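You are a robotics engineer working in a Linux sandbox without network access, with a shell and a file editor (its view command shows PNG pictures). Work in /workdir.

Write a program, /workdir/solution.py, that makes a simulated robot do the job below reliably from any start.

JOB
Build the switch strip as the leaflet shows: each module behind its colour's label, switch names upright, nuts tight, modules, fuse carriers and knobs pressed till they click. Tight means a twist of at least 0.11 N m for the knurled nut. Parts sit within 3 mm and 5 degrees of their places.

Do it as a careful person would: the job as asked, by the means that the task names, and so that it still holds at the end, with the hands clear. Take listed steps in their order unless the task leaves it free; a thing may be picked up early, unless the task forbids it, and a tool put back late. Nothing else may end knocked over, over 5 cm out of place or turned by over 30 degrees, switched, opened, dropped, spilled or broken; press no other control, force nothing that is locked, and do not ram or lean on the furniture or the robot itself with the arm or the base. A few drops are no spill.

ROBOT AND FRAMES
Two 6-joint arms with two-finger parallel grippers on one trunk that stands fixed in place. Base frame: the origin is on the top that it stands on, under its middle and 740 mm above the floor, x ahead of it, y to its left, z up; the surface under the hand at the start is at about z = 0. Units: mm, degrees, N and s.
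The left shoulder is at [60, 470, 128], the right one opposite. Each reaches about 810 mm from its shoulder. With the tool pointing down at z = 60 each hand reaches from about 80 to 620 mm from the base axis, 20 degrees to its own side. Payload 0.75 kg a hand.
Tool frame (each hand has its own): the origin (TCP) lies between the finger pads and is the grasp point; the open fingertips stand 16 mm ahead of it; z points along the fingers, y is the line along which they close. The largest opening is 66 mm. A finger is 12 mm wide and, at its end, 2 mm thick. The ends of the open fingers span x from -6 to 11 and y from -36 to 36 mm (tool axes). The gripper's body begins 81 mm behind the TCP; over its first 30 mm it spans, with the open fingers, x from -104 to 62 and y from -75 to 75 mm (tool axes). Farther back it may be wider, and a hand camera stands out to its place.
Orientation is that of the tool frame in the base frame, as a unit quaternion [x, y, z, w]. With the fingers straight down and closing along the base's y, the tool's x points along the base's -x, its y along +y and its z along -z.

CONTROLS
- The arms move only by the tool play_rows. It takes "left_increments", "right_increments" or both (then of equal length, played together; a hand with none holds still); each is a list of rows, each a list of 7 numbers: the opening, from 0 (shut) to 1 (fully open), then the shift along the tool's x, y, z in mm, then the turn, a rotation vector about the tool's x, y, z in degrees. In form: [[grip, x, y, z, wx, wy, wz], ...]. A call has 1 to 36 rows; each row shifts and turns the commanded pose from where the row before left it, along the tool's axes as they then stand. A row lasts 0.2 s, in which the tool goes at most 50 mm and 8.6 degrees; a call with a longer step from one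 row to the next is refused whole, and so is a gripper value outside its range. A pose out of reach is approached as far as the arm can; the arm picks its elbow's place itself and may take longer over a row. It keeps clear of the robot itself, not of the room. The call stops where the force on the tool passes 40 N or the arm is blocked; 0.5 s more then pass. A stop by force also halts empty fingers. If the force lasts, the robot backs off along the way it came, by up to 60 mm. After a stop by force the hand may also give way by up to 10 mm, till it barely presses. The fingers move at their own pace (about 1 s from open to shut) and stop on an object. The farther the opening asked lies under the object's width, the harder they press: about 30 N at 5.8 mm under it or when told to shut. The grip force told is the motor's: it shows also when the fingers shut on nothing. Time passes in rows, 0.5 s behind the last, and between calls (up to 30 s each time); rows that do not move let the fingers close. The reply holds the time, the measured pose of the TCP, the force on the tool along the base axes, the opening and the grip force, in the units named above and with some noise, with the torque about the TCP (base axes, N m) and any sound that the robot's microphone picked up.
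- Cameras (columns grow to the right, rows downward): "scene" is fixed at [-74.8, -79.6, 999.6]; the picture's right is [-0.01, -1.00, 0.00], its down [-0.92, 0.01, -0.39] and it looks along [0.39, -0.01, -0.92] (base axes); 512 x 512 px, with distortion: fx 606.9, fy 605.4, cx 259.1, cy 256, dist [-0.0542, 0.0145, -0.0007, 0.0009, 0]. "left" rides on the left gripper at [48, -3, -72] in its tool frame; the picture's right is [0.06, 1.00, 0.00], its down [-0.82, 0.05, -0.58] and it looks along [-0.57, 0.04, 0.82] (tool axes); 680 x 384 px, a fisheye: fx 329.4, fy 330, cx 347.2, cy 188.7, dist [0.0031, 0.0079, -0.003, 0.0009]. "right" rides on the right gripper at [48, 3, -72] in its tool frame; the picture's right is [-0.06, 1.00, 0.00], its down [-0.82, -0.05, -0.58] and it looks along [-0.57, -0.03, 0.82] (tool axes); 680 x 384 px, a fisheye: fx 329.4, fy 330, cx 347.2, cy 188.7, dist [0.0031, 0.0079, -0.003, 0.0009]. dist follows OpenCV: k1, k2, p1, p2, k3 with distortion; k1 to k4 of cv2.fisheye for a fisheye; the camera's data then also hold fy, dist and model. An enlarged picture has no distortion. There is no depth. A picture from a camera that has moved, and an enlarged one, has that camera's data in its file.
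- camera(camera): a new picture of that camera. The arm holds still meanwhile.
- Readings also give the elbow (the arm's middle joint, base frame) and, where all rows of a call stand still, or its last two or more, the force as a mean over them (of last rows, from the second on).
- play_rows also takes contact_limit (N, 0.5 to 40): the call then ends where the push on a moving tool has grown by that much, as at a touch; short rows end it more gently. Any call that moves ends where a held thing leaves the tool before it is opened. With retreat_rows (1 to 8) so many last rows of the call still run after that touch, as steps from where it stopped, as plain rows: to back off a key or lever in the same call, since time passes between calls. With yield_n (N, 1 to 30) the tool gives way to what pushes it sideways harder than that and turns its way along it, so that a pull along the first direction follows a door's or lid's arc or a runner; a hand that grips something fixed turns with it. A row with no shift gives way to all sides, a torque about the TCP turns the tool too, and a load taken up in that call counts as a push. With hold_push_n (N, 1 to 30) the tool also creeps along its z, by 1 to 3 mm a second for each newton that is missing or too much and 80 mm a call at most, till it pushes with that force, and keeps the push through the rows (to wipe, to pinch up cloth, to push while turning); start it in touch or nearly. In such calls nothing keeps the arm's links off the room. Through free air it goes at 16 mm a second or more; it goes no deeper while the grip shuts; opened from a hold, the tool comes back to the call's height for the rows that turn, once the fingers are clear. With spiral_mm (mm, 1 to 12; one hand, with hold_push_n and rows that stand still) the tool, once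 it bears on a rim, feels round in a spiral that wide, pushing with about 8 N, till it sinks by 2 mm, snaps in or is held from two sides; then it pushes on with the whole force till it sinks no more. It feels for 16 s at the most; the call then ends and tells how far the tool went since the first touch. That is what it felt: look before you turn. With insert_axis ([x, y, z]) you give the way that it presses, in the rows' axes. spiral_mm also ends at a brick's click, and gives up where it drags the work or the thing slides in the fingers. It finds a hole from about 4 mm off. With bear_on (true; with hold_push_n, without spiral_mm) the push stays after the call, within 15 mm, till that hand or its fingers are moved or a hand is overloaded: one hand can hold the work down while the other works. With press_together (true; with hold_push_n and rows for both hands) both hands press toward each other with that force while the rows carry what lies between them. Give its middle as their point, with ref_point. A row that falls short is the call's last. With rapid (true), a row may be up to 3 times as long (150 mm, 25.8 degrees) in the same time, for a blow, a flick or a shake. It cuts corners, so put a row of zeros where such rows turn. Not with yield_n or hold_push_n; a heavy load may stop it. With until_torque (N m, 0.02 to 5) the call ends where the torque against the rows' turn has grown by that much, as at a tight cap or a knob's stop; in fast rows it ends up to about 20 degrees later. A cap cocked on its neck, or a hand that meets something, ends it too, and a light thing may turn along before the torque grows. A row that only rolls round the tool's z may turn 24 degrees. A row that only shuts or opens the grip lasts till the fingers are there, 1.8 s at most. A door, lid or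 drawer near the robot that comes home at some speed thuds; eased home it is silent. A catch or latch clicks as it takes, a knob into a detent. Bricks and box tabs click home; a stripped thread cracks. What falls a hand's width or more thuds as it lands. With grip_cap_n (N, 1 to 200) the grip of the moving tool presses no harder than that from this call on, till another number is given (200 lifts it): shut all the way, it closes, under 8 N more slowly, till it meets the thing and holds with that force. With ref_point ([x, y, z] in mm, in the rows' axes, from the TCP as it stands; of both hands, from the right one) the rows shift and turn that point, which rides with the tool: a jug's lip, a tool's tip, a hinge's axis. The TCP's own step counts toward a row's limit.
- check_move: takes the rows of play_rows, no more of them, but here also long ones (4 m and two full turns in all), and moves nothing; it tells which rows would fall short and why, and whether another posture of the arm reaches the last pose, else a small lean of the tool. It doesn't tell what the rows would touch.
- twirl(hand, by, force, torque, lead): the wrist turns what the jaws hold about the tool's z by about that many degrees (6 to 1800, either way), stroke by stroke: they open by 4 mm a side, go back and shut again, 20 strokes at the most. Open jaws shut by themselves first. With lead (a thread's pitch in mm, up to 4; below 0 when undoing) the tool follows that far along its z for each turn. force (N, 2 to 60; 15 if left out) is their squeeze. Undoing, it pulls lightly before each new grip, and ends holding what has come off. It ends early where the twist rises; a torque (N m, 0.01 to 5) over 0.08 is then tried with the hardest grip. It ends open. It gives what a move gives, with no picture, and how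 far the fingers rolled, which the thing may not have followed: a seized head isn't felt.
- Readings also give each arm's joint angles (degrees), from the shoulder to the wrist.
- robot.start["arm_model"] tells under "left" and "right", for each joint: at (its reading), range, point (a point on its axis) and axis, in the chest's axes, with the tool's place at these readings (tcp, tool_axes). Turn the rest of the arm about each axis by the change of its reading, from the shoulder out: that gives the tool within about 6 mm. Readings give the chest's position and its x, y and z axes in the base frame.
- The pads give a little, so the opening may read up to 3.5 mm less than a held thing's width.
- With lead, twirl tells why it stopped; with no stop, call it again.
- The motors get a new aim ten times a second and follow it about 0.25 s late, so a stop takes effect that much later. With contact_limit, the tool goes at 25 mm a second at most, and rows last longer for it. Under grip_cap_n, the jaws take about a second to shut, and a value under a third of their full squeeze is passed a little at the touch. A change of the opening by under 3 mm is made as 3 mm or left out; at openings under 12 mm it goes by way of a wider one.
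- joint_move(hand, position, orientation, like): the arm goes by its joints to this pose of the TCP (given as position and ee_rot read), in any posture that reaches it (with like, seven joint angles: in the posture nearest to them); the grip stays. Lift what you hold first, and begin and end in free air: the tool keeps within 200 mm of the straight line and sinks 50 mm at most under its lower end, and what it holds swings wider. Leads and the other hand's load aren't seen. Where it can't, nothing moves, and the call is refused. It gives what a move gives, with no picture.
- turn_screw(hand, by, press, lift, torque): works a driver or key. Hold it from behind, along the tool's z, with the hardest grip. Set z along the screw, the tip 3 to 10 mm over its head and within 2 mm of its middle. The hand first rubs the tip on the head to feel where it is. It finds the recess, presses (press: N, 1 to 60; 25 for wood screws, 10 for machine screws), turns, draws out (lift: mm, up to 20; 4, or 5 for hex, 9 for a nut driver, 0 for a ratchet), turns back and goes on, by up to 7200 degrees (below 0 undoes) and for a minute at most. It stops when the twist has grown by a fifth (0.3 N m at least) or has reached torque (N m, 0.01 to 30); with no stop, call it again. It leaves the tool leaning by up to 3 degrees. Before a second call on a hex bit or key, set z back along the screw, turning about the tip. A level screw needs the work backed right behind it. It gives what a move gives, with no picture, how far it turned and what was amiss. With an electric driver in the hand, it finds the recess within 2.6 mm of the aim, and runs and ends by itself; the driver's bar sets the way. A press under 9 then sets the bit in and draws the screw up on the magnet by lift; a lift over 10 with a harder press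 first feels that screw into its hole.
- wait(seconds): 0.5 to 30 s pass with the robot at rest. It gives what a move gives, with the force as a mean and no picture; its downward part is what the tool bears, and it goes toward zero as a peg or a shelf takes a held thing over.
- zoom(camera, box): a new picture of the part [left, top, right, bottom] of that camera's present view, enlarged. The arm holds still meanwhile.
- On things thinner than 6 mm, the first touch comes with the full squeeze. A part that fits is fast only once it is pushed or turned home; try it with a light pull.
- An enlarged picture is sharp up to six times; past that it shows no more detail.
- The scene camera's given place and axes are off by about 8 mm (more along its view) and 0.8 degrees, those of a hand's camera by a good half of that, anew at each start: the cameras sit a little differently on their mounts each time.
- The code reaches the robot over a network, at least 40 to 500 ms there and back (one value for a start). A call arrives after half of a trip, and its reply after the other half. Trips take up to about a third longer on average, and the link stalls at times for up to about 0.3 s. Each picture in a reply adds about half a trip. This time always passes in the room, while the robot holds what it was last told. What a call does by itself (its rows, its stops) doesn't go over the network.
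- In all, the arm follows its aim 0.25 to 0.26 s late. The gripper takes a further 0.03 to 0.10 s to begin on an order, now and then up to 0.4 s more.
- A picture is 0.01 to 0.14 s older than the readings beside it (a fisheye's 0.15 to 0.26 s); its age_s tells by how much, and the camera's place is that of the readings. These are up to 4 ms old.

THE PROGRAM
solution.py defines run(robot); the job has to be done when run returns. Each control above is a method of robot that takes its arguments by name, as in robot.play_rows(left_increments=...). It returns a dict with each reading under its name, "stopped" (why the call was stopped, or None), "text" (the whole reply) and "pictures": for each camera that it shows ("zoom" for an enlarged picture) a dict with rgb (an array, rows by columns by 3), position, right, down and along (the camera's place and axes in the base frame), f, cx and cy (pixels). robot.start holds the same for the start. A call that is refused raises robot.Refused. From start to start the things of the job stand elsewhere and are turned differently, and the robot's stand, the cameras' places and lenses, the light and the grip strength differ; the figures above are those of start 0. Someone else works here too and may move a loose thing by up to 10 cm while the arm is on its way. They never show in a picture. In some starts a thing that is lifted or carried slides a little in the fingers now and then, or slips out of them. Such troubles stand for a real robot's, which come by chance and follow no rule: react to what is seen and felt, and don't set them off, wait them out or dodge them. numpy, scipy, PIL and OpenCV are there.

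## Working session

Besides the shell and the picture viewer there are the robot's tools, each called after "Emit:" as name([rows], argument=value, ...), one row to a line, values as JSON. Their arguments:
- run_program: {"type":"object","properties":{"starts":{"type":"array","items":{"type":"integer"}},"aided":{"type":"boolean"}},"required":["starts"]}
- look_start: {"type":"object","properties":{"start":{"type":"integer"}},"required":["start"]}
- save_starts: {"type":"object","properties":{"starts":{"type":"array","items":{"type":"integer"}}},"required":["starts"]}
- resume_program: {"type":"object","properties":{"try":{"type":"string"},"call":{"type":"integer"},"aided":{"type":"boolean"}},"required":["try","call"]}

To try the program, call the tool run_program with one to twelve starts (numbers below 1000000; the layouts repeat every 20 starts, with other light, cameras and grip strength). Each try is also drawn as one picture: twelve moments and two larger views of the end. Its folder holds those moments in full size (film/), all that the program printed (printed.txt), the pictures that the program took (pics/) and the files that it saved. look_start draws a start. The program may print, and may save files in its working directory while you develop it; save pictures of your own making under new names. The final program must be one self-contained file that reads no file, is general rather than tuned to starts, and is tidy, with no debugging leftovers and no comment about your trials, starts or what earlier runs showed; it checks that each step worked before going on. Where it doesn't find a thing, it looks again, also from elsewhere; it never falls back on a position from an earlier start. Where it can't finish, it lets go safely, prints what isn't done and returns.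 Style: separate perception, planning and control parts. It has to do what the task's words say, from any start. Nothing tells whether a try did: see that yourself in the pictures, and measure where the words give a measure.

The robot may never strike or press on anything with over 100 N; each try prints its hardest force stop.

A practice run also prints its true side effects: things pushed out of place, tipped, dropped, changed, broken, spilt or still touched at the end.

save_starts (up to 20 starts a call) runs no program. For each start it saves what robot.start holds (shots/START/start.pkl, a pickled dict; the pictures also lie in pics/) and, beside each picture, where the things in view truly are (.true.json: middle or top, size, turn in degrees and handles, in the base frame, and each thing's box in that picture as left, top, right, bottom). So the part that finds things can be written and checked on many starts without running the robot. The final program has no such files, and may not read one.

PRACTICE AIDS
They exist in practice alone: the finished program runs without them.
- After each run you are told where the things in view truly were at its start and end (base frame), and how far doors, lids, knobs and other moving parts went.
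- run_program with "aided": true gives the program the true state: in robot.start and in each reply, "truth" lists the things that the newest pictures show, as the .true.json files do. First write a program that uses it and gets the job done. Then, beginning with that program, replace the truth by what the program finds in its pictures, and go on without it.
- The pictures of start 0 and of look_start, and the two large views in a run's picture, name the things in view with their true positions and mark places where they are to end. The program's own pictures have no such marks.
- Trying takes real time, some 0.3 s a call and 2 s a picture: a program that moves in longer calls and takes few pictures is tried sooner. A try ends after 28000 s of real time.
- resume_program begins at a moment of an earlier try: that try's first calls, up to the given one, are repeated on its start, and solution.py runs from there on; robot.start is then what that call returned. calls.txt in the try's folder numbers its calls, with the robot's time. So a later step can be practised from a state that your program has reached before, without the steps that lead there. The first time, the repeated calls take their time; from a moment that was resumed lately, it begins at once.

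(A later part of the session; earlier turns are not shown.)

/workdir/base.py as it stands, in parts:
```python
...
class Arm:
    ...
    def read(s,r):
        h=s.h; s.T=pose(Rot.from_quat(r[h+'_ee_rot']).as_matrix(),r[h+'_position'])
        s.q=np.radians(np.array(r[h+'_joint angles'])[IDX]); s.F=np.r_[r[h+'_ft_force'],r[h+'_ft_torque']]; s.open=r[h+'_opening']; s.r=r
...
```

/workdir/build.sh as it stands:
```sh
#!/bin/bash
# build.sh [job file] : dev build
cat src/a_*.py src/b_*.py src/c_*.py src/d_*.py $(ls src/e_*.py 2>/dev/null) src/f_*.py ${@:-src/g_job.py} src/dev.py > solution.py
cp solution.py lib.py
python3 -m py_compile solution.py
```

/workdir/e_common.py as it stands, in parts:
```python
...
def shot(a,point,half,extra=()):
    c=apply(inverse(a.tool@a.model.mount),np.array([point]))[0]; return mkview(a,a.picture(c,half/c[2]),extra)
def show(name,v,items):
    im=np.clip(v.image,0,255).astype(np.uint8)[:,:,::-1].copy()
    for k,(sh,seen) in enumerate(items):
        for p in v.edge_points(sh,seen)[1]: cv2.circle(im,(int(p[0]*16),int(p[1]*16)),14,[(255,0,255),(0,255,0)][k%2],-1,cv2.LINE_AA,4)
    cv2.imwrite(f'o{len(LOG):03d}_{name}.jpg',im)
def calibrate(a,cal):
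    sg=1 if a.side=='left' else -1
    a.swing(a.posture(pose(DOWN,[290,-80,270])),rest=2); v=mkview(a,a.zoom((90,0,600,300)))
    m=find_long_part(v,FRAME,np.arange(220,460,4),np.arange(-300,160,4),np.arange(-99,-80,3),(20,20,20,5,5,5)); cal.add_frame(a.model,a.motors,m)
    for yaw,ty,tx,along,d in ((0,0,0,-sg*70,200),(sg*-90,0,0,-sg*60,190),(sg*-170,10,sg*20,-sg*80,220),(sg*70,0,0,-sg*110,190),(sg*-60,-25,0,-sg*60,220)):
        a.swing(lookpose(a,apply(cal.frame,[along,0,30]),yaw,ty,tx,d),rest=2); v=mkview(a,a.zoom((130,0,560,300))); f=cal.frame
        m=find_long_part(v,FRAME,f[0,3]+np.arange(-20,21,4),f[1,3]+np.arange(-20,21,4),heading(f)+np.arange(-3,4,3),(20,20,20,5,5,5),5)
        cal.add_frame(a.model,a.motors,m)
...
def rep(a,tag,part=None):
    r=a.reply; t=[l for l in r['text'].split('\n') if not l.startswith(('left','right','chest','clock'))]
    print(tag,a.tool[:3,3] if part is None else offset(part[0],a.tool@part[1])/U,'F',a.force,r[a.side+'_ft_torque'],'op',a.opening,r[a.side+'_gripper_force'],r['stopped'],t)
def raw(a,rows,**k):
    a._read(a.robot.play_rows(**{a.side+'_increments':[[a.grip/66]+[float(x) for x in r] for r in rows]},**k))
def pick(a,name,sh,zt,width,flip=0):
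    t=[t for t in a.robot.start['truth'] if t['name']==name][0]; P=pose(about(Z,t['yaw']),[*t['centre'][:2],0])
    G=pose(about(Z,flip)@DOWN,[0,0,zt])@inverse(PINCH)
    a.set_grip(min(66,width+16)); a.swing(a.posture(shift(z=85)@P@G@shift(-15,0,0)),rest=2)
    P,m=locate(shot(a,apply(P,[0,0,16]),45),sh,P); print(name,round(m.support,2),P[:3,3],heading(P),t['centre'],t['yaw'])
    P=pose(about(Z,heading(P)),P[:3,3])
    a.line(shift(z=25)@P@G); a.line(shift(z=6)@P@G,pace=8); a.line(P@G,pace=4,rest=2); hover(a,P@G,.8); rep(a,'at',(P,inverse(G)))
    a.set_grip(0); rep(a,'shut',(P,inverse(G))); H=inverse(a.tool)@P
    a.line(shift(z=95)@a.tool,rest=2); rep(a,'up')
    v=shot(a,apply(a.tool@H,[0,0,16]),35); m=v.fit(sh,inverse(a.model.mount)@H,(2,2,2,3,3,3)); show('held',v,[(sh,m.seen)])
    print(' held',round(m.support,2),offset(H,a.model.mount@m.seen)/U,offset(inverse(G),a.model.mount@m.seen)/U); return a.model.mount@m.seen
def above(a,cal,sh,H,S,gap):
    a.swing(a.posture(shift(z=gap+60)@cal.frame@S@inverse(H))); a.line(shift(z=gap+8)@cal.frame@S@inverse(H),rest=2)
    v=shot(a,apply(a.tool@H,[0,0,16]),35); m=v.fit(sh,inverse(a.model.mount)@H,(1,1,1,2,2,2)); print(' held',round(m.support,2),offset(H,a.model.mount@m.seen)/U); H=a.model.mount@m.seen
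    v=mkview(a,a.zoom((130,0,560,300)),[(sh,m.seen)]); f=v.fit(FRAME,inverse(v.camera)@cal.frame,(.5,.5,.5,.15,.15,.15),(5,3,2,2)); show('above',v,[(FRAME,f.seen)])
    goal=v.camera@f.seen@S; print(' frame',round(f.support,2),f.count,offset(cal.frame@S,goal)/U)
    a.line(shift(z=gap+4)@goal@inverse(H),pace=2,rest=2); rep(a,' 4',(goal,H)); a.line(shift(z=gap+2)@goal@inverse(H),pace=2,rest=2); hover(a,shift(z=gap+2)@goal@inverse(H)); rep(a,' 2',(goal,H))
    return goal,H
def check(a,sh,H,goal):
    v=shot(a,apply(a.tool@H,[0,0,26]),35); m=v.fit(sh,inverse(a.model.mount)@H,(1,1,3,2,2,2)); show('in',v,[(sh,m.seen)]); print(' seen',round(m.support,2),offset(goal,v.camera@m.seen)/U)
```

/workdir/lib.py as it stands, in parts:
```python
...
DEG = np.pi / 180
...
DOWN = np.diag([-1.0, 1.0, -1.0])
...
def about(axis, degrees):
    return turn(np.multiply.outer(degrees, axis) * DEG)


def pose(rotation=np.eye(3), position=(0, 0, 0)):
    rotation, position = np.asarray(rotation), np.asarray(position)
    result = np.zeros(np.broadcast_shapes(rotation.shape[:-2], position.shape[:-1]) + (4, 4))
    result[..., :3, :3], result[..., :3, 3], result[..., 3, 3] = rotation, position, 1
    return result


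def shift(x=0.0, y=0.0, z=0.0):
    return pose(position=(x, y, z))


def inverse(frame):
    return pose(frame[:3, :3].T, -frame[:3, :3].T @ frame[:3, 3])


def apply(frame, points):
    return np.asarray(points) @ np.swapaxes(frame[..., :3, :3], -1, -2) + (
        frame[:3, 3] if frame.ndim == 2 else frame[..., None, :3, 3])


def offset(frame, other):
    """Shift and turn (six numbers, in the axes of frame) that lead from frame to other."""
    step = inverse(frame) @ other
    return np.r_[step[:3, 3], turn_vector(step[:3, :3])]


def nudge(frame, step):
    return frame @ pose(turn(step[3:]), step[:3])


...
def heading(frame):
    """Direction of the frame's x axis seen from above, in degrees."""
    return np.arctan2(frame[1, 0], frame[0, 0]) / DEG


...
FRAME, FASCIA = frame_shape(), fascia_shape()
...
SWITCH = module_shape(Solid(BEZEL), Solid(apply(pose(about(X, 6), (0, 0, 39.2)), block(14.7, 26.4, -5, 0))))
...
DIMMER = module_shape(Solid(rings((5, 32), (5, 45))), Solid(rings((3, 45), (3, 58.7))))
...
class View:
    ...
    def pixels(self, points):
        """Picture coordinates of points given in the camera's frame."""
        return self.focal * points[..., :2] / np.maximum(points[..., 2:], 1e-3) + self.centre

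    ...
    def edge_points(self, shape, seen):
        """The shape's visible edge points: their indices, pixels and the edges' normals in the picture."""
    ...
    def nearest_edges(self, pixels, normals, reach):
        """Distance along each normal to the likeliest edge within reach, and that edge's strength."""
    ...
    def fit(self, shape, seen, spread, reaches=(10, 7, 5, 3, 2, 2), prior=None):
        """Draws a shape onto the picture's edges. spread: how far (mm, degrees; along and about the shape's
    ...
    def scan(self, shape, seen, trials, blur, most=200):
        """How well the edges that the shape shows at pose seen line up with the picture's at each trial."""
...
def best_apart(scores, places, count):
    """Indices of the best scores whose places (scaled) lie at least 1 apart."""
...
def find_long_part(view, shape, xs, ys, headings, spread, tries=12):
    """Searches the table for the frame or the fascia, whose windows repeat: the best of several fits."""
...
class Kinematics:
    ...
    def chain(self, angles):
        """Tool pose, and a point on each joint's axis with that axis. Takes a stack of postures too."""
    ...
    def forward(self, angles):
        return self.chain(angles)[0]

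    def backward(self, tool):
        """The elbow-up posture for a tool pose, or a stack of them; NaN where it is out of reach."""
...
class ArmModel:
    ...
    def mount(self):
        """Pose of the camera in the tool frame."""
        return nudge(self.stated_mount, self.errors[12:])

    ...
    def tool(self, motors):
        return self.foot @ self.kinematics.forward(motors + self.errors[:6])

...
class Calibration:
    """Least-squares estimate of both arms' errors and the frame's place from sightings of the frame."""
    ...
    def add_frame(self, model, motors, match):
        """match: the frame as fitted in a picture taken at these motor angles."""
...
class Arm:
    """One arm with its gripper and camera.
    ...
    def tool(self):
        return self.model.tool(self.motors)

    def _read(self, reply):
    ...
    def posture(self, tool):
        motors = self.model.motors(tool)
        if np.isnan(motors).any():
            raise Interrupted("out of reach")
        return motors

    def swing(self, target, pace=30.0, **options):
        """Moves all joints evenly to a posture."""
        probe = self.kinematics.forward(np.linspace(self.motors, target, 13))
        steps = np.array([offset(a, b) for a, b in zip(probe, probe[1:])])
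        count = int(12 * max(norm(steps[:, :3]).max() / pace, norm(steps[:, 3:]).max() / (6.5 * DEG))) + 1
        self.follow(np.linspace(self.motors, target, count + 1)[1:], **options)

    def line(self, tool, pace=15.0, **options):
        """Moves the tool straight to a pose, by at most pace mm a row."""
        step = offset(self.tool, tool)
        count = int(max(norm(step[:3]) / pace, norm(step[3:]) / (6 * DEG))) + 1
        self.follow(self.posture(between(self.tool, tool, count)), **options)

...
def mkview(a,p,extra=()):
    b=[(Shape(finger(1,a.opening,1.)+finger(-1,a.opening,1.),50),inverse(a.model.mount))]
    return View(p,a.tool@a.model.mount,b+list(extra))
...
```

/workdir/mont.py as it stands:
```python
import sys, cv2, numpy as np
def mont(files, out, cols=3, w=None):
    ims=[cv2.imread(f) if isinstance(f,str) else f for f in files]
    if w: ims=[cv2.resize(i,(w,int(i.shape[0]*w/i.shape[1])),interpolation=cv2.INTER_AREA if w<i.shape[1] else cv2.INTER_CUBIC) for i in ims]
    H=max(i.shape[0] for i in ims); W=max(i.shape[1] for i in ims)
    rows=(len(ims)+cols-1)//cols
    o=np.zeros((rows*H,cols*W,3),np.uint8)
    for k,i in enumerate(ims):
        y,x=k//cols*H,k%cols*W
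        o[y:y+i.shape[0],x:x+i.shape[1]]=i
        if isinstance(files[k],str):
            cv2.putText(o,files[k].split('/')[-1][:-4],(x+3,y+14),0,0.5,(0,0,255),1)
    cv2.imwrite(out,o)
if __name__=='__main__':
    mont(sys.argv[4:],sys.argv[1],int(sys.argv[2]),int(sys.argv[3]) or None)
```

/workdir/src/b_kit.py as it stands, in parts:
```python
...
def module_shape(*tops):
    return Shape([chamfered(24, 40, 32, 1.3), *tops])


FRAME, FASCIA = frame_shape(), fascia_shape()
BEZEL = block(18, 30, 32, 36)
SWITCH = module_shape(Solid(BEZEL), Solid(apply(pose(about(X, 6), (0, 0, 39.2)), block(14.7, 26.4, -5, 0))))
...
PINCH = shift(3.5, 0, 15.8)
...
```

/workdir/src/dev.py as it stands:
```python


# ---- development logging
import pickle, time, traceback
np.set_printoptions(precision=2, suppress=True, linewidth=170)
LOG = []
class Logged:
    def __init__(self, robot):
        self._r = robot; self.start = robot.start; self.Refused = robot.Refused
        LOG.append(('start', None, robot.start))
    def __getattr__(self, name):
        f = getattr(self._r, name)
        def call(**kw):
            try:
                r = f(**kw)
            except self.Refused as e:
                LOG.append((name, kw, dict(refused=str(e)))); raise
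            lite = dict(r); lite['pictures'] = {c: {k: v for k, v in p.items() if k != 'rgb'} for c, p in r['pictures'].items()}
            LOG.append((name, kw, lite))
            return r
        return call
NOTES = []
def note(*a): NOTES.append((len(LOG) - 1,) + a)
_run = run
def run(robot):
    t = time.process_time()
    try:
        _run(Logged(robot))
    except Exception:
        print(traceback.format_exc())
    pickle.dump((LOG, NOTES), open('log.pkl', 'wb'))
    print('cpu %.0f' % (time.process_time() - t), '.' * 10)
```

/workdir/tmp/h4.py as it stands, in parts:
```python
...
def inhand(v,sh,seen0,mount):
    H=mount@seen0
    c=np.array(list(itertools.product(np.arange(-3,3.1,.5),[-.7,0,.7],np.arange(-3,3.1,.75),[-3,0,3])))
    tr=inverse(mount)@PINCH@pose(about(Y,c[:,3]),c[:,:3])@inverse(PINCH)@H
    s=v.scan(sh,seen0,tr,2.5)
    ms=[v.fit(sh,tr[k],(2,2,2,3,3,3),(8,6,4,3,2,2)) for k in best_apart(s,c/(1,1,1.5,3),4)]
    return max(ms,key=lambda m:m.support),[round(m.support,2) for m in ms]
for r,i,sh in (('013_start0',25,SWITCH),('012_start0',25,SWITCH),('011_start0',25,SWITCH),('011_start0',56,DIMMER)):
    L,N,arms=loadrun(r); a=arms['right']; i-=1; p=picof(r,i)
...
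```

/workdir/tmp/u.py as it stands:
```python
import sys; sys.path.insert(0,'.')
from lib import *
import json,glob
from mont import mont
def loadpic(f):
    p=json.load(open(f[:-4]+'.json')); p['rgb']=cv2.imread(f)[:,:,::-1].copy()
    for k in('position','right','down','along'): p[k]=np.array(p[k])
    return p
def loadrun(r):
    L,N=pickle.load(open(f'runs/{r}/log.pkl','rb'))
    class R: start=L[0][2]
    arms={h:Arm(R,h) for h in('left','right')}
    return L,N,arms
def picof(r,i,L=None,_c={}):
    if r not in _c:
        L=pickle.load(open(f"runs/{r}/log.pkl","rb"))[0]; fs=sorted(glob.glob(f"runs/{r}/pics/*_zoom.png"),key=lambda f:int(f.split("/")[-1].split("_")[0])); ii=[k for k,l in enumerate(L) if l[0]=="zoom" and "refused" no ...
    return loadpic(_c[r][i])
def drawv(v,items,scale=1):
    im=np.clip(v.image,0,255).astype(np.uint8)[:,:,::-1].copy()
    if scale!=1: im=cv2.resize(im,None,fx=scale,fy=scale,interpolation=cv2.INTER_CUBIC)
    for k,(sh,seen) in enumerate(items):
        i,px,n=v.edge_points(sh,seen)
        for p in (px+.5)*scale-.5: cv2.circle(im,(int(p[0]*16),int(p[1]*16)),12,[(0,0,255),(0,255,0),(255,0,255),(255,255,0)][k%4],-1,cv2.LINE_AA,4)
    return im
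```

View /workdir/tmp/b.png

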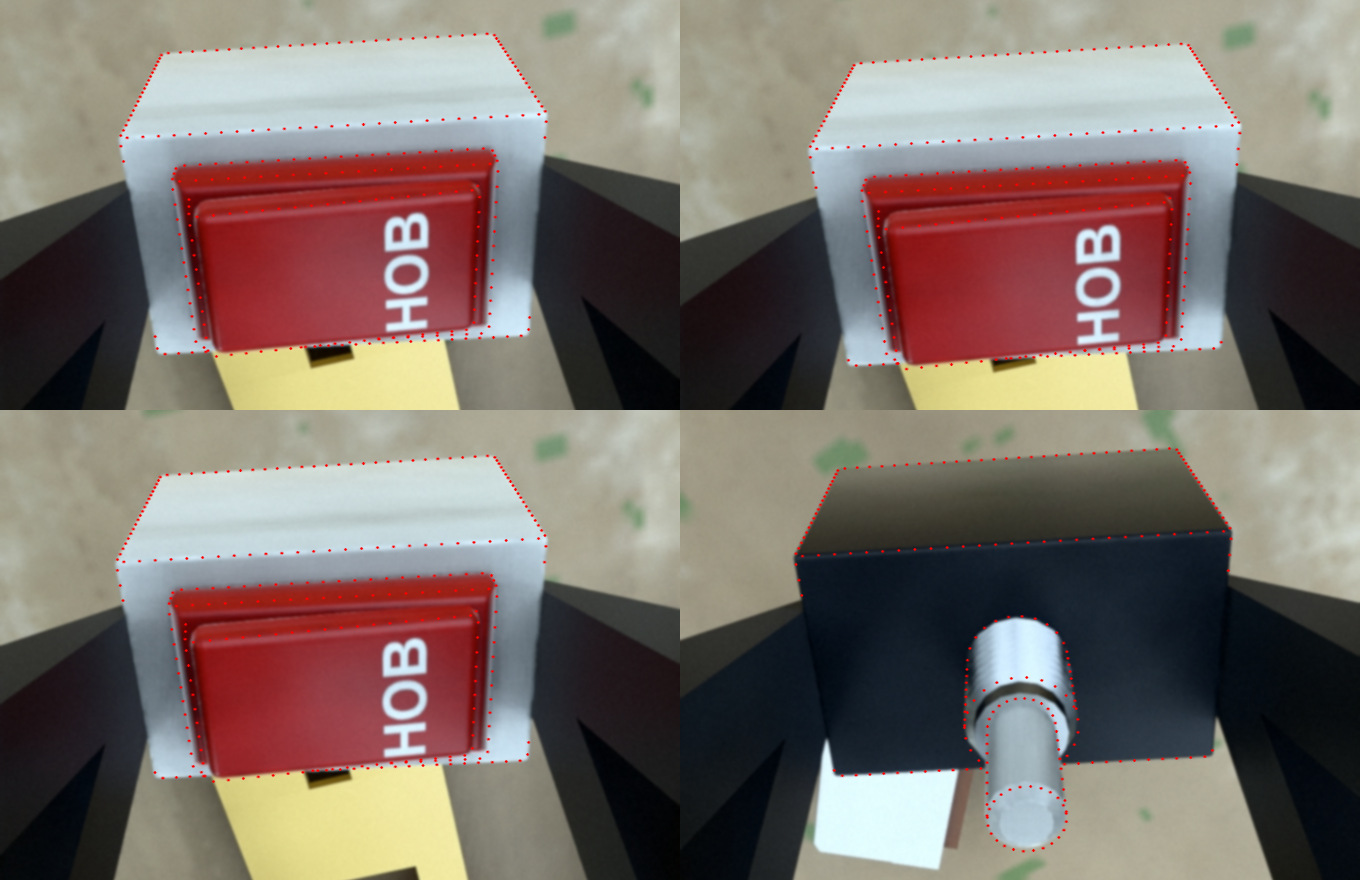

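```bash
cd /workdir && cat >> tmp/u.py <<'E'
def replay(r,_c={}):
    if r in _c: return _c[r]
    L,N,arms=loadrun(r); a=arms['right']; cal=Calibration([x.model for x in arms.values()])
    for k in [k for k,l in enumerate(L) if l[0]=='zoom'][:6]:
        a._read([l[2] for l in L[:k] if l[0]=='play_rows'][-1]); v=mkview(a,picof(r,k))
        if not cal.sightings: m=find_long_part(v,FRAME,np.arange(220,460,4),np.arange(-300,160,4),np.arange(-99,-80,3),(20,20,20,5,5,5))
        else: f=cal.frame; m=find_long_part(v,FRAME,f[0,3]+np.arange(-20,21,4),f[1,3]+np.arange(-20,21,4),heading(f)+np.arange(-3,4,3),(20,20,20,5,5,5),5)
        cal.add_frame(a.model,a.motors,m)
    def view(i):
        a._read([l[2] for l in L[:i] if l[0]=='play_rows'][-1]); return mkview(a,picof(r,i))
    _c[r]=L,a,cal,view
    return _c[r]
E
cat > tmp/h5.py <<'E'
from tmp.u import *
for r,i,sh,P in (('013_start0',18,SWITCH,(423.24,-345.33,-100.9)),('012_start0',18,SWITCH,(424.1,-345.67,-100.9)),('011_start0',18,SWITCH,(423.4,-345.17,-100.85)),('011_start0',49,DIMMER,(131.39,-286.86,-119.47))):
    L,a,cal,view=replay(r); v=view(i)
    m=v.fit(sh,inverse(v.camera)@pose(about(Z,P[2]),[*P[:2],0]),(3,3,.001,.001,.001,3),(4,3,2,2))
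    idx,px,n=v.edge_points(sh,m.seen); d,s=v.nearest_edges(px,n,3); pts=sh.points[idx]; cam=apply(m.seen,pts)
    c=v.pixels(apply(m.seen,pts*(0,0,1))); sg=np.sign(((px-c)*n).sum(1)); mm=d*sg*cam[:,2]/v.focal
    print(r,i,'px/mm %.1f'%(v.focal/cam[:,2].mean()),round(m.support,2),'eye',inverse(m.seen)[:3,3],'mount',a.model.errors[12:15])
    for name,sel in (('x+',abs(pts[:,0]-12)<.01),('x-',abs(pts[:,0]+12)<.01),('y+',abs(pts[:,1]-20)<.01),('y-',abs(pts[:,1]+20)<.01),('bx+',abs(pts[:,0]-9)<.01),('bx-',abs(pts[:,0]+9)<.01),('by+',abs(pts[:,1]-15)<.01),('by-',abs(pts[:,1]+15)<.01)):
        for z in (1.56,32,36):
            k=sel&(abs(pts[:,2]-z)<.01)&(s>3)
            if k.sum()>4: print('   %s z%g: %.2f(%d)'%(name,z,np.median(mm[k]),k.sum()),end='')
    print()
E
python3 -m tmp.h5
```

```text
013_start0 18 px/mm 7.7 0.53 eye [ 16.45   6.81 196.62] mount [-2.67  4.89  1.83]
   x+ z1.56: -0.20(27)   x+ z32: -0.05(20)   x- z32: -0.05(27)   y+ z32: 0.06(16)   y- z32: -0.34(16)   bx+ z32: -0.19(20)   bx+ z36: 0.03(20)   bx- z36: -0.25(20)   by+ z36: -0.02(12)
012_start0 18 px/mm 7.7 0.53 eye [ 16.13   5.36 197.51] mount [-2.73  4.9   1.84]
   x+ z1.56: -0.16(27)   x+ z32: -0.06(18)   x- z32: -0.02(27)   y+ z32: -0.23(16)   y- z32: 0.00(16)   bx+ z32: -0.19(20)   bx+ z36: 0.02(20)   bx- z36: -0.22(20)   by+ z36: -0.29(5)   by- z36: -0.16(12)
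011_start0 18 px/mm 7.7 0.55 eye [ 16.54   6.56 196.92] mount [-2.7   4.98  1.77]
   x+ z1.56: -0.18(27)   x+ z32: -0.02(22)   x- z32: -0.01(27)   y+ z32: -0.19(16)   y- z32: -0.00(16)   bx+ z32: -0.19(20)   bx+ z36: 0.03(20)   bx- z36: -0.21(20)   by+ z36: -0.28(10)   by- z36: -0.19(12)
011_start0 49 px/mm 7.7 0.74 eye [ 22.06   8.38 201.26] mount [-2.7   4.98  1.77]
   x+ z1.56: -0.12(18)   x+ z32: 0.00(27)   x- z32: 0.02(27)   y+ z32: -0.02(16)   y- z32: -0.03(16)
```

```bash
cd /workdir && sed -i 's/chamfered(24, 40, 32, 1.3)/chamfered(23.7, 39.7, 31.85, 1.3)/; s/BEZEL = block(18, 30, 32, 36)/BEZEL = block(17.7, 29.7, 31.85, 35.85)/' src/b_kit.py && python3 - <<'E'
s=open('e_common.py').read()
s=s.replace("def pick(",'''def inhand(a,sh,H,z=16):
    v=shot(a,apply(a.tool@H,[0,0,z]),45); mount=a.model.mount
    c=np.array(list(itertools.product(np.arange(-3,3.1,.5),[-.7,0,.7],np.arange(-3,3.1,.75),[-3,0,3])))
    tr=inverse(mount)@PINCH@pose(about(Y,c[:,3]),c[:,:3])@inverse(PINCH)@H
    s=v.scan(sh,inverse(mount)@H,tr,2.5)
    m=max([v.fit(sh,tr[k],(2,2,2,3,3,3),(8,6,4,3,2,2)) for k in best_apart(s,c/(1,1,1.5,3),4)],key=lambda m:m.support)
    show('held',v,[(sh,m.seen)]); print(' held',round(m.support,2),offset(H,mount@m.seen)/U); return m
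def pick(''')
s=s.replace("""    v=shot(a,apply(a.tool@H,[0,0,16]),35); m=v.fit(sh,inverse(a.model.mount)@H,(2,2,2,3,3,3)); show('held',v,[(sh,m.seen)])
    print(' held',round(m.support,2),offset(H,a.model.mount@m.seen)/U,offset(inverse(G),a.model.mount@m.seen)/U); return""","""    m=inhand(a,sh,H); return""")
s=s.replace("""v=shot(a,apply(a.tool@H,[0,0,16]),35); m=v.fit(sh,inverse(a.model.mount)@H,(1,1,1,2,2,2)); print(' held',round(m.support,2),offset(H,a.model.mount@m.seen)/U); H=""","m=inhand(a,sh,H); H=")
open('e_common.py','w').write(s)
E
cat > e5.py <<'E'
def run(robot):
    arms={h:Arm(robot,h) for h in('left','right')}; cal=Calibration([a.model for a in arms.values()])
    a=arms['left']; a.swing(a.posture(pose(DOWN,[300,480,250]))); a=arms['right']; calibrate(a,cal)
    a.swing(a.posture(pose(DOWN,[300,-250,150])))
    H=pick(a,'red switch module',SWITCH,25,40,180)
    for x in (-56,-84):
        goal,H=above(a,cal,SWITCH,H,shift(x,0,8),22)
        for n in (4,4,8,14,20,26,30,30):
            raw(a,[[0]*6]*10,hold_push_n=n); rep(a,f'push{n}',(goal,H))
            if offset(goal,a.tool@H)[2]>19 and n>4: return
        check(a,SWITCH,H,goal)
        print([t for t in a.reply['truth'] if 'red' in t['name']])
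        for k in range(12):
            raw(a,[[0,0,-4,0,0,0],[0]*6,[0]*6]); rep(a,f'u{k}',(goal,H))
            if offset(goal,a.tool@H)[2]>6 or a.force[2]<-16: break
        if x==-56: a.lead=a.lead*0; a.line(shift(z=50)@a.tool)
    print('.'*1500)
E
./build.sh e_common.py e5.py
```

```text
(no output)
```

Emit:
run_program(starts=[0], aided=true)

```text
start 0: the program ran to its end; ended at 78 s after 36 calls; force stops 0; side effects: strip hob switch is still touched; picture: runs/014_start0/film.png
truly, at the start (base frame, mm): brass fascia middle [446.0, -132.0, 7.0], turned -89.0 degrees; red switch module middle [432.0, -339.0, 20.0], turned -100.0 degrees; yellow switch module middle [363.0, 101.0, 20.0], turned -115.0 degrees; blue switch module middle [139.0, 102.0, 20.0], turned -93.0 degrees; green switch module middle [254.0, 78.0, 20.0], turned -85.0 degrees; white pilot lamp middle [327.0, -411.0, 12.0], turned 113.0 degrees; orange fuse holder middle [284.0, 201.0, 12.0], turned 50.0 degrees; brown fuse holder middle [206.0, -229.0, 12.0], turned -44.0 degrees; black dimmer module middle [138.0, -285.0, 30.0], turned -119.0 degrees; teal dimmer module middle [415.0, 177.0, 12.0], turned -7.0 degrees; orange fuse carrier middle [311.0, -299.0, 14.0], turned -55.0 degrees; brown fuse carrier middle [298.0, -228.0, 14.0], turned -125.0 degrees; knurled nut middle [287.0, -6.0, 5.0], turned -113.0 degrees; knurled nut middle [293.0, -75.0, 5.0], turned -108.0 degrees; dimmer knob middle [292.0, -156.0, 9.0], turned -111.0 degrees; dimmer knob middle [231.0, 2.0, 9.0], turned -82.0 degrees
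truly, at the end (base frame, mm): brass fascia middle [446.0, -132.0, 7.0], turned -89.0 degrees; red switch module middle [351.0, -44.0, 49.0], turned -90.0 degrees; yellow switch module middle [363.0, 101.0, 20.0], turned -115.0 degrees; blue switch module middle [139.0, 102.0, 20.0], turned -93.0 degrees; green switch module middle [254.0, 78.0, 20.0], turned -85.0 degrees; orange fuse holder middle [284.0, 201.0, 12.0], turned 50.0 degrees; brown fuse holder middle [206.0, -229.0, 12.0], turned -44.0 degrees; black dimmer module middle [138.0, -285.0, 30.0], turned -119.0 degrees; teal dimmer module middle [415.0, 177.0, 12.0], turned -7.0 degrees; orange fuse carrier middle [311.0, -299.0, 14.0], turned -55.0 degrees; brown fuse carrier middle [298.0, -228.0, 14.0], turned -125.0 degrees; knurled nut middle [287.0, -6.0, 5.0], turned -113.0 degrees; knurled nut middle [293.0, -75.0, 5.0], turned -108.0 degrees; dimmer knob middle [292.0, -156.0, 9.0], turned -111.0 degrees; dimmer knob middle [231.0, 2.0, 9.0], turned -82.0 degrees; leaflet middle [608.0, -76.0, 133.0], turned -86.0 degrees
red switch module 0.62 [ 422.97 -345.11   -0.09] -100.95788979708134 [432.0, -339.0, 20.0] -100.0
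  hover 2 [-0.42 -0.47 -0.9   0.18 -0.05 -0.17]
at [ 0.44 -0.55 -0.89 -0.18 -0.05 -0.17] F [ 9.1  3.4 -2.5] [-0.08, 0.09, -0.02] op 56.0 0.1 None []
shut [ 0.44 -0.55 -0.89 -0.18 -0.05 -0.17] F [ 5.2  3.1 -0.3] [0.1, -0.09, -0.13] op 39.0 29.8 None []
up [ 422.91 -341.13  134.1 ] F [-0.5 -1.4 -5.5] [0.1, -0.1, 0.08] op 39.0 30.2 None []
 held 0.53 [-0.22 -0.65 -0.08 -0.43 -0.22 -0.45]
 held 0.57 [ 0.02 -0.04  0.01 -0.09 -0.03  0.01]
 frame 0.98 295 [-0.11  0.15  0.07 -0.01 -0.05 -0.02]
 4 [-0.04  0.15 24.82 -0.28 -0.27 -0.07] F [1.5 1.  1.6] [-0.16, 0.05, -0.05] op 39.0 29.9 None []
  hover 1 [ 0.41 -0.12 -0.97 -0.23  0.03  0.16]
 2 [-0.41 -0.03 23.03  0.23  0.03  0.16] F [ 8.1 11.7 -1.7] [-0.02, 0.11, -0.07] op 39.0 30.0 None []
push4 [-0.63  0.65 20.91  0.69  0.57  0.19] F [0.4 0.  6.6] [-0.21, 0.21, -0.01] op 39.0 29.9 None []
push4 [-0.73  0.65 20.91  0.7   0.58  0.2 ] F [2.  1.  6.4] [-0.31, 0.26, 0.04] op 39.0 30.4 None []
push8 [-0.65  0.66 20.81  0.73  0.62  0.19] F [ 2.6  1.4 10.2] [-0.48, 0.39, 0.04] op 39.0 29.8 None []
cpu 2 ..........
```

```bash
cd /workdir && cat runs/014_start0/printed.txt | cut -c1-170 | sed 's/op 39.0//'
```

```text
red switch module 0.62 [ 422.97 -345.11   -0.09] -100.95788979708134 [432.0, -339.0, 20.0] -100.0
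  hover 2 [-0.42 -0.47 -0.9   0.18 -0.05 -0.17]
at [ 0.44 -0.55 -0.89 -0.18 -0.05 -0.17] F [ 9.1  3.4 -2.5] [-0.08, 0.09, -0.02] op 56.0 0.1 None []
shut [ 0.44 -0.55 -0.89 -0.18 -0.05 -0.17] F [ 5.2  3.1 -0.3] [0.1, -0.09, -0.13]  29.8 None []
up [ 422.91 -341.13  134.1 ] F [-0.5 -1.4 -5.5] [0.1, -0.1, 0.08]  30.2 None []
 held 0.53 [-0.22 -0.65 -0.08 -0.43 -0.22 -0.45]
 held 0.57 [ 0.02 -0.04  0.01 -0.09 -0.03  0.01]
 frame 0.98 295 [-0.11  0.15  0.07 -0.01 -0.05 -0.02]
 4 [-0.04  0.15 24.82 -0.28 -0.27 -0.07] F [1.5 1.  1.6] [-0.16, 0.05, -0.05]  29.9 None []
  hover 1 [ 0.41 -0.12 -0.97 -0.23  0.03  0.16]
 2 [-0.41 -0.03 23.03  0.23  0.03  0.16] F [ 8.1 11.7 -1.7] [-0.02, 0.11, -0.07]  30.0 None []
push4 [-0.63  0.65 20.91  0.69  0.57  0.19] F [0.4 0.  6.6] [-0.21, 0.21, -0.01]  29.9 None []
push4 [-0.73  0.65 20.91  0.7   0.58  0.2 ] F [2.  1.  6.4] [-0.31, 0.26, 0.04]  30.4 None []
push8 [-0.65  0.66 20.81  0.73  0.62  0.19] F [ 2.6  1.4 10.2] [-0.48, 0.39, 0.04]  29.8 None []
cpu 2 ..........
```

```bash
cd /workdir && sed -i 's/raw(a,\[\[0\]\*6\]\*10,hold_push_n=n); rep/raw(a,[[0]*6]*(10 if n>8 else 2),hold_push_n=n,**({"spiral_mm":2} if n==8 else {})); rep/; s/for n in (4,4,8,14/for n in (8,14/' e5.py && sed -i "s/print(tag,a.tool/print(tag,'t',r['clock'],a.tool/" e_common.py && ./build.sh e_common.py e5.py
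```

```text
(no output)
```

Emit:
run_program(starts=[0], aided=true)

```text
start 0: the program ran to its end; ended at 185 s after 85 calls; force stops 0; side effects: strip hob switch is still touched; picture: runs/015_start0/film.png
truly, at the start (base frame, mm): brass fascia middle [446.0, -132.0, 7.0], turned -89.0 degrees; red switch module middle [432.0, -339.0, 20.0], turned -100.0 degrees; yellow switch module middle [363.0, 101.0, 20.0], turned -115.0 degrees; blue switch module middle [139.0, 102.0, 20.0], turned -93.0 degrees; green switch module middle [254.0, 78.0, 20.0], turned -85.0 degrees; white pilot lamp middle [327.0, -411.0, 12.0], turned 113.0 degrees; orange fuse holder middle [284.0, 201.0, 12.0], turned 50.0 degrees; brown fuse holder middle [206.0, -229.0, 12.0], turned -44.0 degrees; black dimmer module middle [138.0, -285.0, 30.0], turned -119.0 degrees; teal dimmer module middle [415.0, 177.0, 12.0], turned -7.0 degrees; orange fuse carrier middle [311.0, -299.0, 14.0], turned -55.0 degrees; brown fuse carrier middle [298.0, -228.0, 14.0], turned -125.0 degrees; knurled nut middle [287.0, -6.0, 5.0], turned -113.0 degrees; knurled nut middle [293.0, -75.0, 5.0], turned -108.0 degrees; dimmer knob middle [292.0, -156.0, 9.0], turned -111.0 degrees; dimmer knob middle [231.0, 2.0, 9.0], turned -82.0 degrees
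truly, at the end (base frame, mm): brass fascia middle [446.0, -132.0, 7.0], turned -89.0 degrees; red switch module middle [350.0, -16.0, 29.0], turned -90.0 degrees; yellow switch module middle [363.0, 101.0, 20.0], turned -115.0 degrees; blue switch module middle [139.0, 102.0, 20.0], turned -93.0 degrees; green switch module middle [254.0, 78.0, 20.0], turned -85.0 degrees; white pilot lamp middle [327.0, -411.0, 12.0], turned 113.0 degrees; orange fuse holder middle [284.0, 201.0, 12.0], turned 50.0 degrees; brown fuse holder middle [206.0, -229.0, 12.0], turned -44.0 degrees; black dimmer module middle [138.0, -285.0, 30.0], turned -119.0 degrees; teal dimmer module middle [415.0, 177.0, 12.0], turned -7.0 degrees; orange fuse carrier middle [311.0, -299.0, 14.0], turned -55.0 degrees; brown fuse carrier middle [298.0, -228.0, 14.0], turned -125.0 degrees; knurled nut middle [287.0, -6.0, 5.0], turned -113.0 degrees; knurled nut middle [293.0, -75.0, 5.0], turned -108.0 degrees; dimmer knob middle [292.0, -156.0, 9.0], turned -111.0 degrees; dimmer knob middle [231.0, 2.0, 9.0], turned -82.0 degrees
.6   0.95  0.02] F [ -9.7 -14.3  13.8] [-0.08, 0.23, -0.01] op 39.0 29.9 None []
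u4 t 174.4 [-1.27  0.21 -0.69  0.53  0.85  0.02] F [ -8.4 -13.4  11.7] [0.06, -0.11, -0.01] op 39.0 30.1 None []
u5 t 175.8 [-1.15  0.15 -0.64  0.46  0.71  0.01] F [ -9.4 -13.4   7.2] [0.09, -0.22, -0.08] op 39.0 29.5 None []
u6 t 177.2 [-1.15  0.1  -0.61  0.37  0.57  0.01] F [ -7.8 -12.1   3.4] [0.14, -0.23, -0.03] op 39.0 29.9 None []
u7 t 178.7 [-1.06  0.05 -0.46  0.29  0.43 -0.  ] F [ -8.4 -12.3  -0.8] [0.26, -0.23, -0.02] op 39.0 30.4 None []
u8 t 180.1 [-0.96  0.01 -0.43  0.19  0.27 -0.01] F [ -6.6 -11.6  -4.7] [0.38, -0.28, -0.06] op 39.0 29.7 None []
u9 t 181.6 [-1.07 -0.09 -0.33  0.2   0.28  0.  ] F [-2.  -4.4 -5.7] [0.38, -0.25, 0.04] op 39.0 29.7 None []
u10 t 183.1 [-0.93 -0.11 -0.3   0.16  0.22 -0.01] F [ -4.9  -8.6 -12.5] [0.73, -0.3, -0.02] op 39.0 29.8 None []
u11 t 184.5 [-0.62 -0.26 -0.06  0.07  0.07 -0.02] F [ -5.6  -8.6 -15.3] [0.76, -0.34, -0.01] op 39.0 29.8 None []
...........................................................................................................................................................................................................................................................................................................................................................................................................................................................................................................................................................................................................................................................................................................................................................................................................................................................................................................................................................................................................................................................................................................................................................................................................................................................................................................................................................................................................................................................................................................................................................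.
cpu 2 ..........
```

```bash
cd /workdir && cat runs/015_start0/printed.txt | cut -c1-330 | sed 's/op 39.0//' | grep -v '^\.\.\.'
```

```text
red switch module 0.66 [ 423.37 -345.16    0.08] -100.7630442564603 [432.0, -339.0, 20.0] -100.0
  hover 1 [-0.58  0.49 -0.24 -0.32 -0.27 -0.21]
at t 51.6 [ 0.7   0.62 -0.23  0.32 -0.27 -0.21] F [-6.9 -3.4 -0.3] [0.02, -0.12, 0.12] op 56.0 0.1 None []
shut t 53.5 [-0.09  1.03 -0.29  0.16 -0.3  -0.21] F [-7.3 -4.  -0.5] [0.0, -0.15, -0.05]  29.4 None []
up t 56.1 [ 424.78 -340.93  133.25] F [ 0.9 -0.8 -5.4] [0.06, -0.1, -0.04]  29.4 None []
 held 0.53 [-0.59  0.87 -0.55 -0.32 -0.22 -0.48]
 held 0.56 [ 0.03 -0.02 -0.05 -0.03 -0.11 -0.  ]
 frame 0.94 294 [-0.08  0.23  0.2  -0.03 -0.03  0.01]
 4 t 65.2 [ 2.64 -0.01 24.35 -0.5  -0.53  0.02] F [-2.8 -6.   1.1] [-0.12, 0.01, 0.11]  30.3 None []
  hover 3 [ 0.42  0.23 -0.2  -0.3   0.16 -0.21]
 2 t 71.2 [-0.48  0.35 23.81  0.3   0.16 -0.21] F [ 6.7 12.8 -1.7] [0.02, 0.08, 0.0]  30.3 None []
push8 t 82.5 [-0.94  0.48  0.09  0.44  0.57 -0.31] F [1.9 1.2 2.3] [0.0, 0.07, 0.19]  30.0 stopped in row 2 (right hand): it sank and bears again, or is held from two sides; the commanded pose is now the measured one ['the right tool went since the first touch: [-0.3, 0.2, -21.1]', 'stopped in row 2 (right hand): it sank 
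push14 t 85.4 [-0.99  0.66 -0.27  0.53  0.76 -0.34] F [ -6.6 -10.3  15.7] [-0.29, 0.2, 0.05]  30.2 None []
push20 t 88.2 [-1.04  0.78 -0.38  0.56  0.79 -0.35] F [ -8.  -12.   22.3] [-0.68, 0.42, 0.12]  30.0 None []
push26 t 91.1 [-1.91  0.85 -1.62  0.6   1.04 -0.38] F [-5.9 -9.5 28.3] [-0.86, 0.57, 0.1]  30.3 None []
push30 t 94.0 [-3.13  0.81 -3.4   0.63  1.43 -0.44] F [ -9.7 -12.8  30.8] [-0.84, 0.65, 0.07]  29.6 None []
push30 t 96.8 [-3.26  0.83 -3.62  0.66  1.49 -0.44] F [ -9.2 -13.5  31.3] [-0.83, 0.66, 0.09]  29.7 None []
 seen 0.48 [-2.36  0.74 -2.69  0.59  1.15 -0.22]
[{'name': 'red switch module', 'centre': [350.0, -44.0, 29.0], 'size': [24.0, 40.0, 41.0], 'yaw': -90.0, 'tilt': 1, 'foot_top_z': [8.0, 49.0]}]
u0 t 98.8 [-3.27  0.83 -3.52  0.67  1.49 -0.44] F [ -6.1 -10.1  29.3] [-0.76, 0.54, 0.05]  30.4 None []
u1 t 100.2 [-3.27  0.73 -3.52  0.66  1.49 -0.43] F [ -8.4 -12.5  24.4] [-0.27, 0.24, 0.02]  30.5 None []
u2 t 101.7 [-3.27  0.74 -3.43  0.66  1.49 -0.43] F [ -9.2 -13.3  19.2] [-0.16, 0.06, 0.01]  30.2 None []
u3 t 103.1 [-3.27  0.64 -3.43  0.65  1.48 -0.42] F [-7.  -9.6 14.5] [-0.26, 0.19, 0.04]  29.8 None []
u4 t 104.5 [-3.25  0.58 -3.38  0.56  1.33 -0.42] F [ -9.3 -14.2   9.7] [0.07, -0.14, 0.01]  29.9 None []
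u5 t 106.0 [-3.2   0.46 -3.26  0.53  1.3  -0.42] F [-7.5 -9.1  4.6] [-0.02, -0.09, -0.02]  29.7 None []
u6 t 107.4 [-3.18  0.45 -3.17  0.52  1.22 -0.39] F [-5.1 -5.7  1.4] [0.2, -0.07, -0.09]  30.0 None []
u7 t 108.8 [-2.46  0.09 -2.82  0.44  1.09 -0.4 ] F [-3.9 -4.7 -2.1] [0.3, -0.2, -0.02]  30.8 None []
u8 t 110.3 [-2.51 -0.31 -2.02  0.39  1.04 -0.37] F [-2.7 -3.4 -4.7] [0.36, -0.19, -0.08]  29.8 None []
u9 t 111.8 [-2.42 -0.27  0.55  0.26  0.83 -0.38] F [-2.  -1.7 -5.1] [0.4, -0.17, -0.05]  30.1 None []
u10 t 113.2 [-2.4  -0.48  3.06  0.17  0.7  -0.37] F [-0.8 -0.2 -4.7] [0.38, -0.17, -0.03]  29.9 None []
u11 t 114.7 [-2.14 -0.32  3.58  0.14  0.63 -0.4 ] F [ 1.8  3.6 -7.4] [0.44, -0.24, -0.05]  30.3 None []
 held 0.56 [0.57 0.15 2.53 0.29 2.26 0.31]
 frame 0.96 247 [-0.11  0.34  0.15 -0.01 -0.04  0.09]
 4 t 123.2 [ 0.31  1.86 27.57  0.28  0.21 -0.01] F [-6.4 -9.8 -0.9] [0.02, 0.07, 0.11]  29.7 None []
  hover 5 [-0.22  1.73  0.31  0.17  0.05 -0.55]
 2 t 133.4 [ 0.6  -0.22 22.43 -0.2  -0.24 -0.35] F [ 8.  12.1 -0.1] [-0.1, 0.14, -0.02]  29.4 None []
push8 t 152.3 [-0.11  0.03  4.39  0.3   0.26 -0.01] F [ 2.2  4.  13. ] [-0.57, 0.26, 0.38]  30.2 None ['the right tool went since the first touch: [-0.2, 0.2, -5.7]']
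push14 t 155.1 [-0.07  0.05  4.26  0.35  0.34 -0.01] F [ 0.3 -0.3 16.2] [-0.75, 0.31, 0.0]  30.3 None []
push20 t 157.9 [-1.13  0.19 -0.48  0.51  0.81  0.01] F [-1.  -3.2 21.6] [-0.68, 0.51, -0.01]  30.2 None ['heard: snap']
push26 t 160.8 [-1.31  0.32 -0.81  0.56  0.89  0.01] F [-4.4 -8.  28.2] [-0.83, 0.7, -0.05]  29.6 None []
push30 t 163.6 [-1.33  0.43 -1.03  0.59  0.93  0.01] F [-4.2 -7.4 31.7] [-0.94, 0.93, 0.09]  29.8 None []
push30 t 166.4 [-1.33  0.43 -1.03  0.59  0.93  0.01] F [-3.  -8.1 32.5] [-0.93, 0.95, 0.08]  29.3 None []
 seen 0.52 [-0.68 -0.02 -0.46 -0.2   0.32 -0.05]
[{'name': 'red switch module', 'centre': [350.0, -16.0, 29.0], 'size': [24.0, 40.0, 41.0], 'yaw': -90.0, 'tilt': 1, 'foot_top_z': [8.0, 49.0]}]
u0 t 168.4 [-1.34  0.44 -0.93  0.59  0.94  0.01] F [-2.8 -6.  28.7] [-0.83, 0.83, 0.04]  30.2 None []
u1 t 169.8 [-1.33  0.33 -0.9   0.59  0.94  0.02] F [ -9.6 -16.7  23.8] [-0.12, 0.45, 0.06]  29.9 None []
u2 t 171.5 [-1.33  0.34 -0.81  0.6   0.95  0.02] F [-6.2 -9.4 19.5] [-0.39, 0.46, 0.0]  30.1 None []
u3 t 172.9 [-1.33  0.34 -0.81  0.6   0.95  0.02] F [ -9.7 -14.3  13.8] [-0.08, 0.23, -0.01]  29.9 None []
u4 t 174.4 [-1.27  0.21 -0.69  0.53  0.85  0.02] F [ -8.4 -13.4  11.7] [0.06, -0.11, -0.01]  30.1 None []
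u5 t 175.8 [-1.15  0.15 -0.64  0.46  0.71  0.01] F [ -9.4 -13.4   7.2] [0.09, -0.22, -0.08]  29.5 None []
u6 t 177.2 [-1.15  0.1  -0.61  0.37  0.57  0.01] F [ -7.8 -12.1   3.4] [0.14, -0.23, -0.03]  29.9 None []
u7 t 178.7 [-1.06  0.05 -0.46  0.29  0.43 -0.  ] F [ -8.4 -12.3  -0.8] [0.26, -0.23, -0.02]  30.4 None []
u8 t 180.1 [-0.96  0.01 -0.43  0.19  0.27 -0.01] F [ -6.6 -11.6  -4.7] [0.38, -0.28, -0.06]  29.7 None []
u9 t 181.6 [-1.07 -0.09 -0.33  0.2   0.28  0.  ] F [-2.  -4.4 -5.7] [0.38, -0.25, 0.04]  29.7 None []
u10 t 183.1 [-0.93 -0.11 -0.3   0.16  0.22 -0.01] F [ -4.9  -8.6 -12.5] [0.73, -0.3, -0.02]  29.8 None []
u11 t 184.5 [-0.62 -0.26 -0.06  0.07  0.07 -0.02] F [ -5.6  -8.6 -15.3] [0.76, -0.34, -0.01]  29.8 None []
cpu 2 ..........
```

```bash
cd /workdir && cat > tmp/st.py <<'E'
from tmp.u import *
for r in ('012_start0','015_start0'):
    L,N,arms=loadrun(r); a=arms['right']; k=a.kinematics
    C=k.forward(a.motors); rows=[]
    for name,kw,rep_ in L[1:]:
        if name!='play_rows' or 'right_increments' not in kw: continue
        if 'hold_push_n' in kw: break
        for row in kw['right_increments']: C=nudge(C,np.array(row[1:])*U)
        a._read(rep_); tool,pts,ax=k.chain(a.motors); J=np.c_[np.cross(ax,tool[:3,3]-pts)/1000,ax]
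        w=np.r_[rep_['right_ft_force'],rep_['right_ft_torque']]
        rows.append(np.r_[(k.backward(C)-a.motors)/DEG,-J@w])
    R=np.array(rows)
    if r=='012_start0': print(R[::3])
    for j in range(6):
        A=np.c_[R[:,j],np.ones(len(R))]; c=np.linalg.lstsq(A,R[:,6+j],rcond=None)[0]
        print(r,j,'Nm/deg %.3f  Nm/rad %.0f off %.2f  resid deg %.3f'%(c[0],c[0]/DEG,c[1],(R[:,6+j]-A@c).std()/abs(c[0])))
L,N,arms=loadrun('015_start0')
for l in L:
    if 'heard' in l[2].get('text',''): print({k:v for k,v in l[2].items() if k not in('truth','text','pictures') and not k.startswith(('left','chest'))})
E
python3 -m tmp.st
```

```text
[[-0.11  0.8  -1.    0.29  0.28  0.07  0.09 -1.42 -3.67  0.02 -2.57  0.09]
 [ 0.23  0.3  -0.4  -0.05  0.22 -0.6   1.25 -1.04 -3.59 -0.13 -2.3  -0.15]
 [-0.35 -0.36  0.29 -0.36  0.03 -0.28 -0.34  0.13  2.46 -0.32  1.24 -0.01]
 [-0.22  0.54 -1.06 -0.59  0.51  0.15 -0.33 -0.81 -2.78 -0.11 -1.67 -0.1 ]
 [ 0.25  0.28  0.42 -0.73 -0.24 -0.03  0.41  0.94  0.44  0.   -0.12 -0.12]
 [-0.05 -0.    0.03  0.31 -0.29  0.21  0.46 -2.07 -4.37  0.12 -3.25  0.12]
 [ 0.16 -0.17  0.92  0.19 -0.17 -0.37  0.01  1.34  2.08 -0.14  1.23 -0.12]
 [ 0.11 -1.98  0.99  0.18 -0.22 -0.27  0.11 -1.55  1.18 -0.02  2.08 -0.12]
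 [-0.27  0.2  -0.03  0.09 -0.33  0.34 -0.03 -1.99 -4.28  0.11 -2.94  0.07]
 [ 0.25  1.15  1.49 -0.1  -1.34  0.3   0.42  7.2   3.12  0.1  -0.92  0.09]
 [ 0.25  1.67  1.66 -0.1  -1.8   0.19 -0.01 10.69  5.62 -0.09 -0.51  0.05]
 [ 0.26  2.11  1.76 -0.09 -2.04  0.19  0.38 11.97  5.27  0.11 -1.45  0.07]
 [ 0.22  2.43  1.6  -0.07 -1.77  0.18  0.15 12.67  6.05 -0.06 -1.04  0.08]
 [ 0.21  2.28  1.46 -0.08 -1.49  0.18  0.37 11.54  4.08  0.08 -2.17  0.05]
 [ 0.19  1.88  1.02 -0.08 -0.65  0.19  0.01  8.45  2.91 -0.06 -1.55  0.05]
 [ 0.18  1.36  0.81 -0.09 -0.11  0.19  0.21  4.53  0.87  0.08 -1.41  0.07]
 [ 0.13  0.71  0.84 -0.    0.19  0.2  -0.18  2.04 -0.7  -0.   -1.5   0.09]
 [ 0.11  0.26  0.49 -0.01  0.86  0.21 -0.21 -0.37 -1.03 -0.07 -0.49  0.02]
 [ 0.1  -0.3   0.37 -0.01  1.24  0.21  0.11 -2.31 -1.4  -0.02  0.17  0.03]]
012_start0 0 Nm/deg 0.784  Nm/rad 45 off -0.01  resid deg 0.322
012_start0 1 Nm/deg 4.004  Nm/rad 229 off 0.96  resid deg 0.656
012_start0 2 Nm/deg 3.413  Nm/rad 196 off -1.24  resid deg 0.512
012_start0 3 Nm/deg -0.036  Nm/rad -2 off -0.02  resid deg 3.501
012_start0 4 Nm/deg 0.212  Nm/rad 12 off -0.60  resid deg 6.492
012_start0 5 Nm/deg 0.204  Nm/rad 12 off -0.01  resid deg 0.313
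015_start0 0 Nm/deg 1.023  Nm/rad 59 off 0.14  resid deg 0.276
015_start0 1 Nm/deg 0.012  Nm/rad 1 off -0.17  resid deg 81.894
015_start0 2 Nm/deg 3.518  Nm/rad 202 off 0.18  resid deg 0.435
015_start0 3 Nm/deg -0.055  Nm/rad -3 off -0.03  resid deg 3.969
015_start0 4 Nm/deg -1.968  Nm/rad -113 off 0.09  resid deg 0.808
015_start0 5 Nm/deg 0.149  Nm/rad 9 off -0.01  resid deg 0.548
{'stopped': None, 'clock': 157.9, 'right_position': [345.0, -3.5, 45.6], 'right_ee_rot': [-0.699, 0.715, 0.007, 0.015], 'right_ft_force': [-1.0, -3.2, 21.6], 'right_mean force': [-1.61, -2.3, 19.71], 'right_ft_torque': [-0.68, 0.51, -0.01], 'right_opening': 39.0, 'right_gripper_force': 30.2, 'right_joint angles': [58.5, 42.6, 0.0, 59.6, 0.3, 76.0, -30.3], 'right_elbow': [189.1, -259.9, 309.1], "right joints allow a turn about the tool's z of": [200.0, -140.0], 'heard': 'snap'}
```

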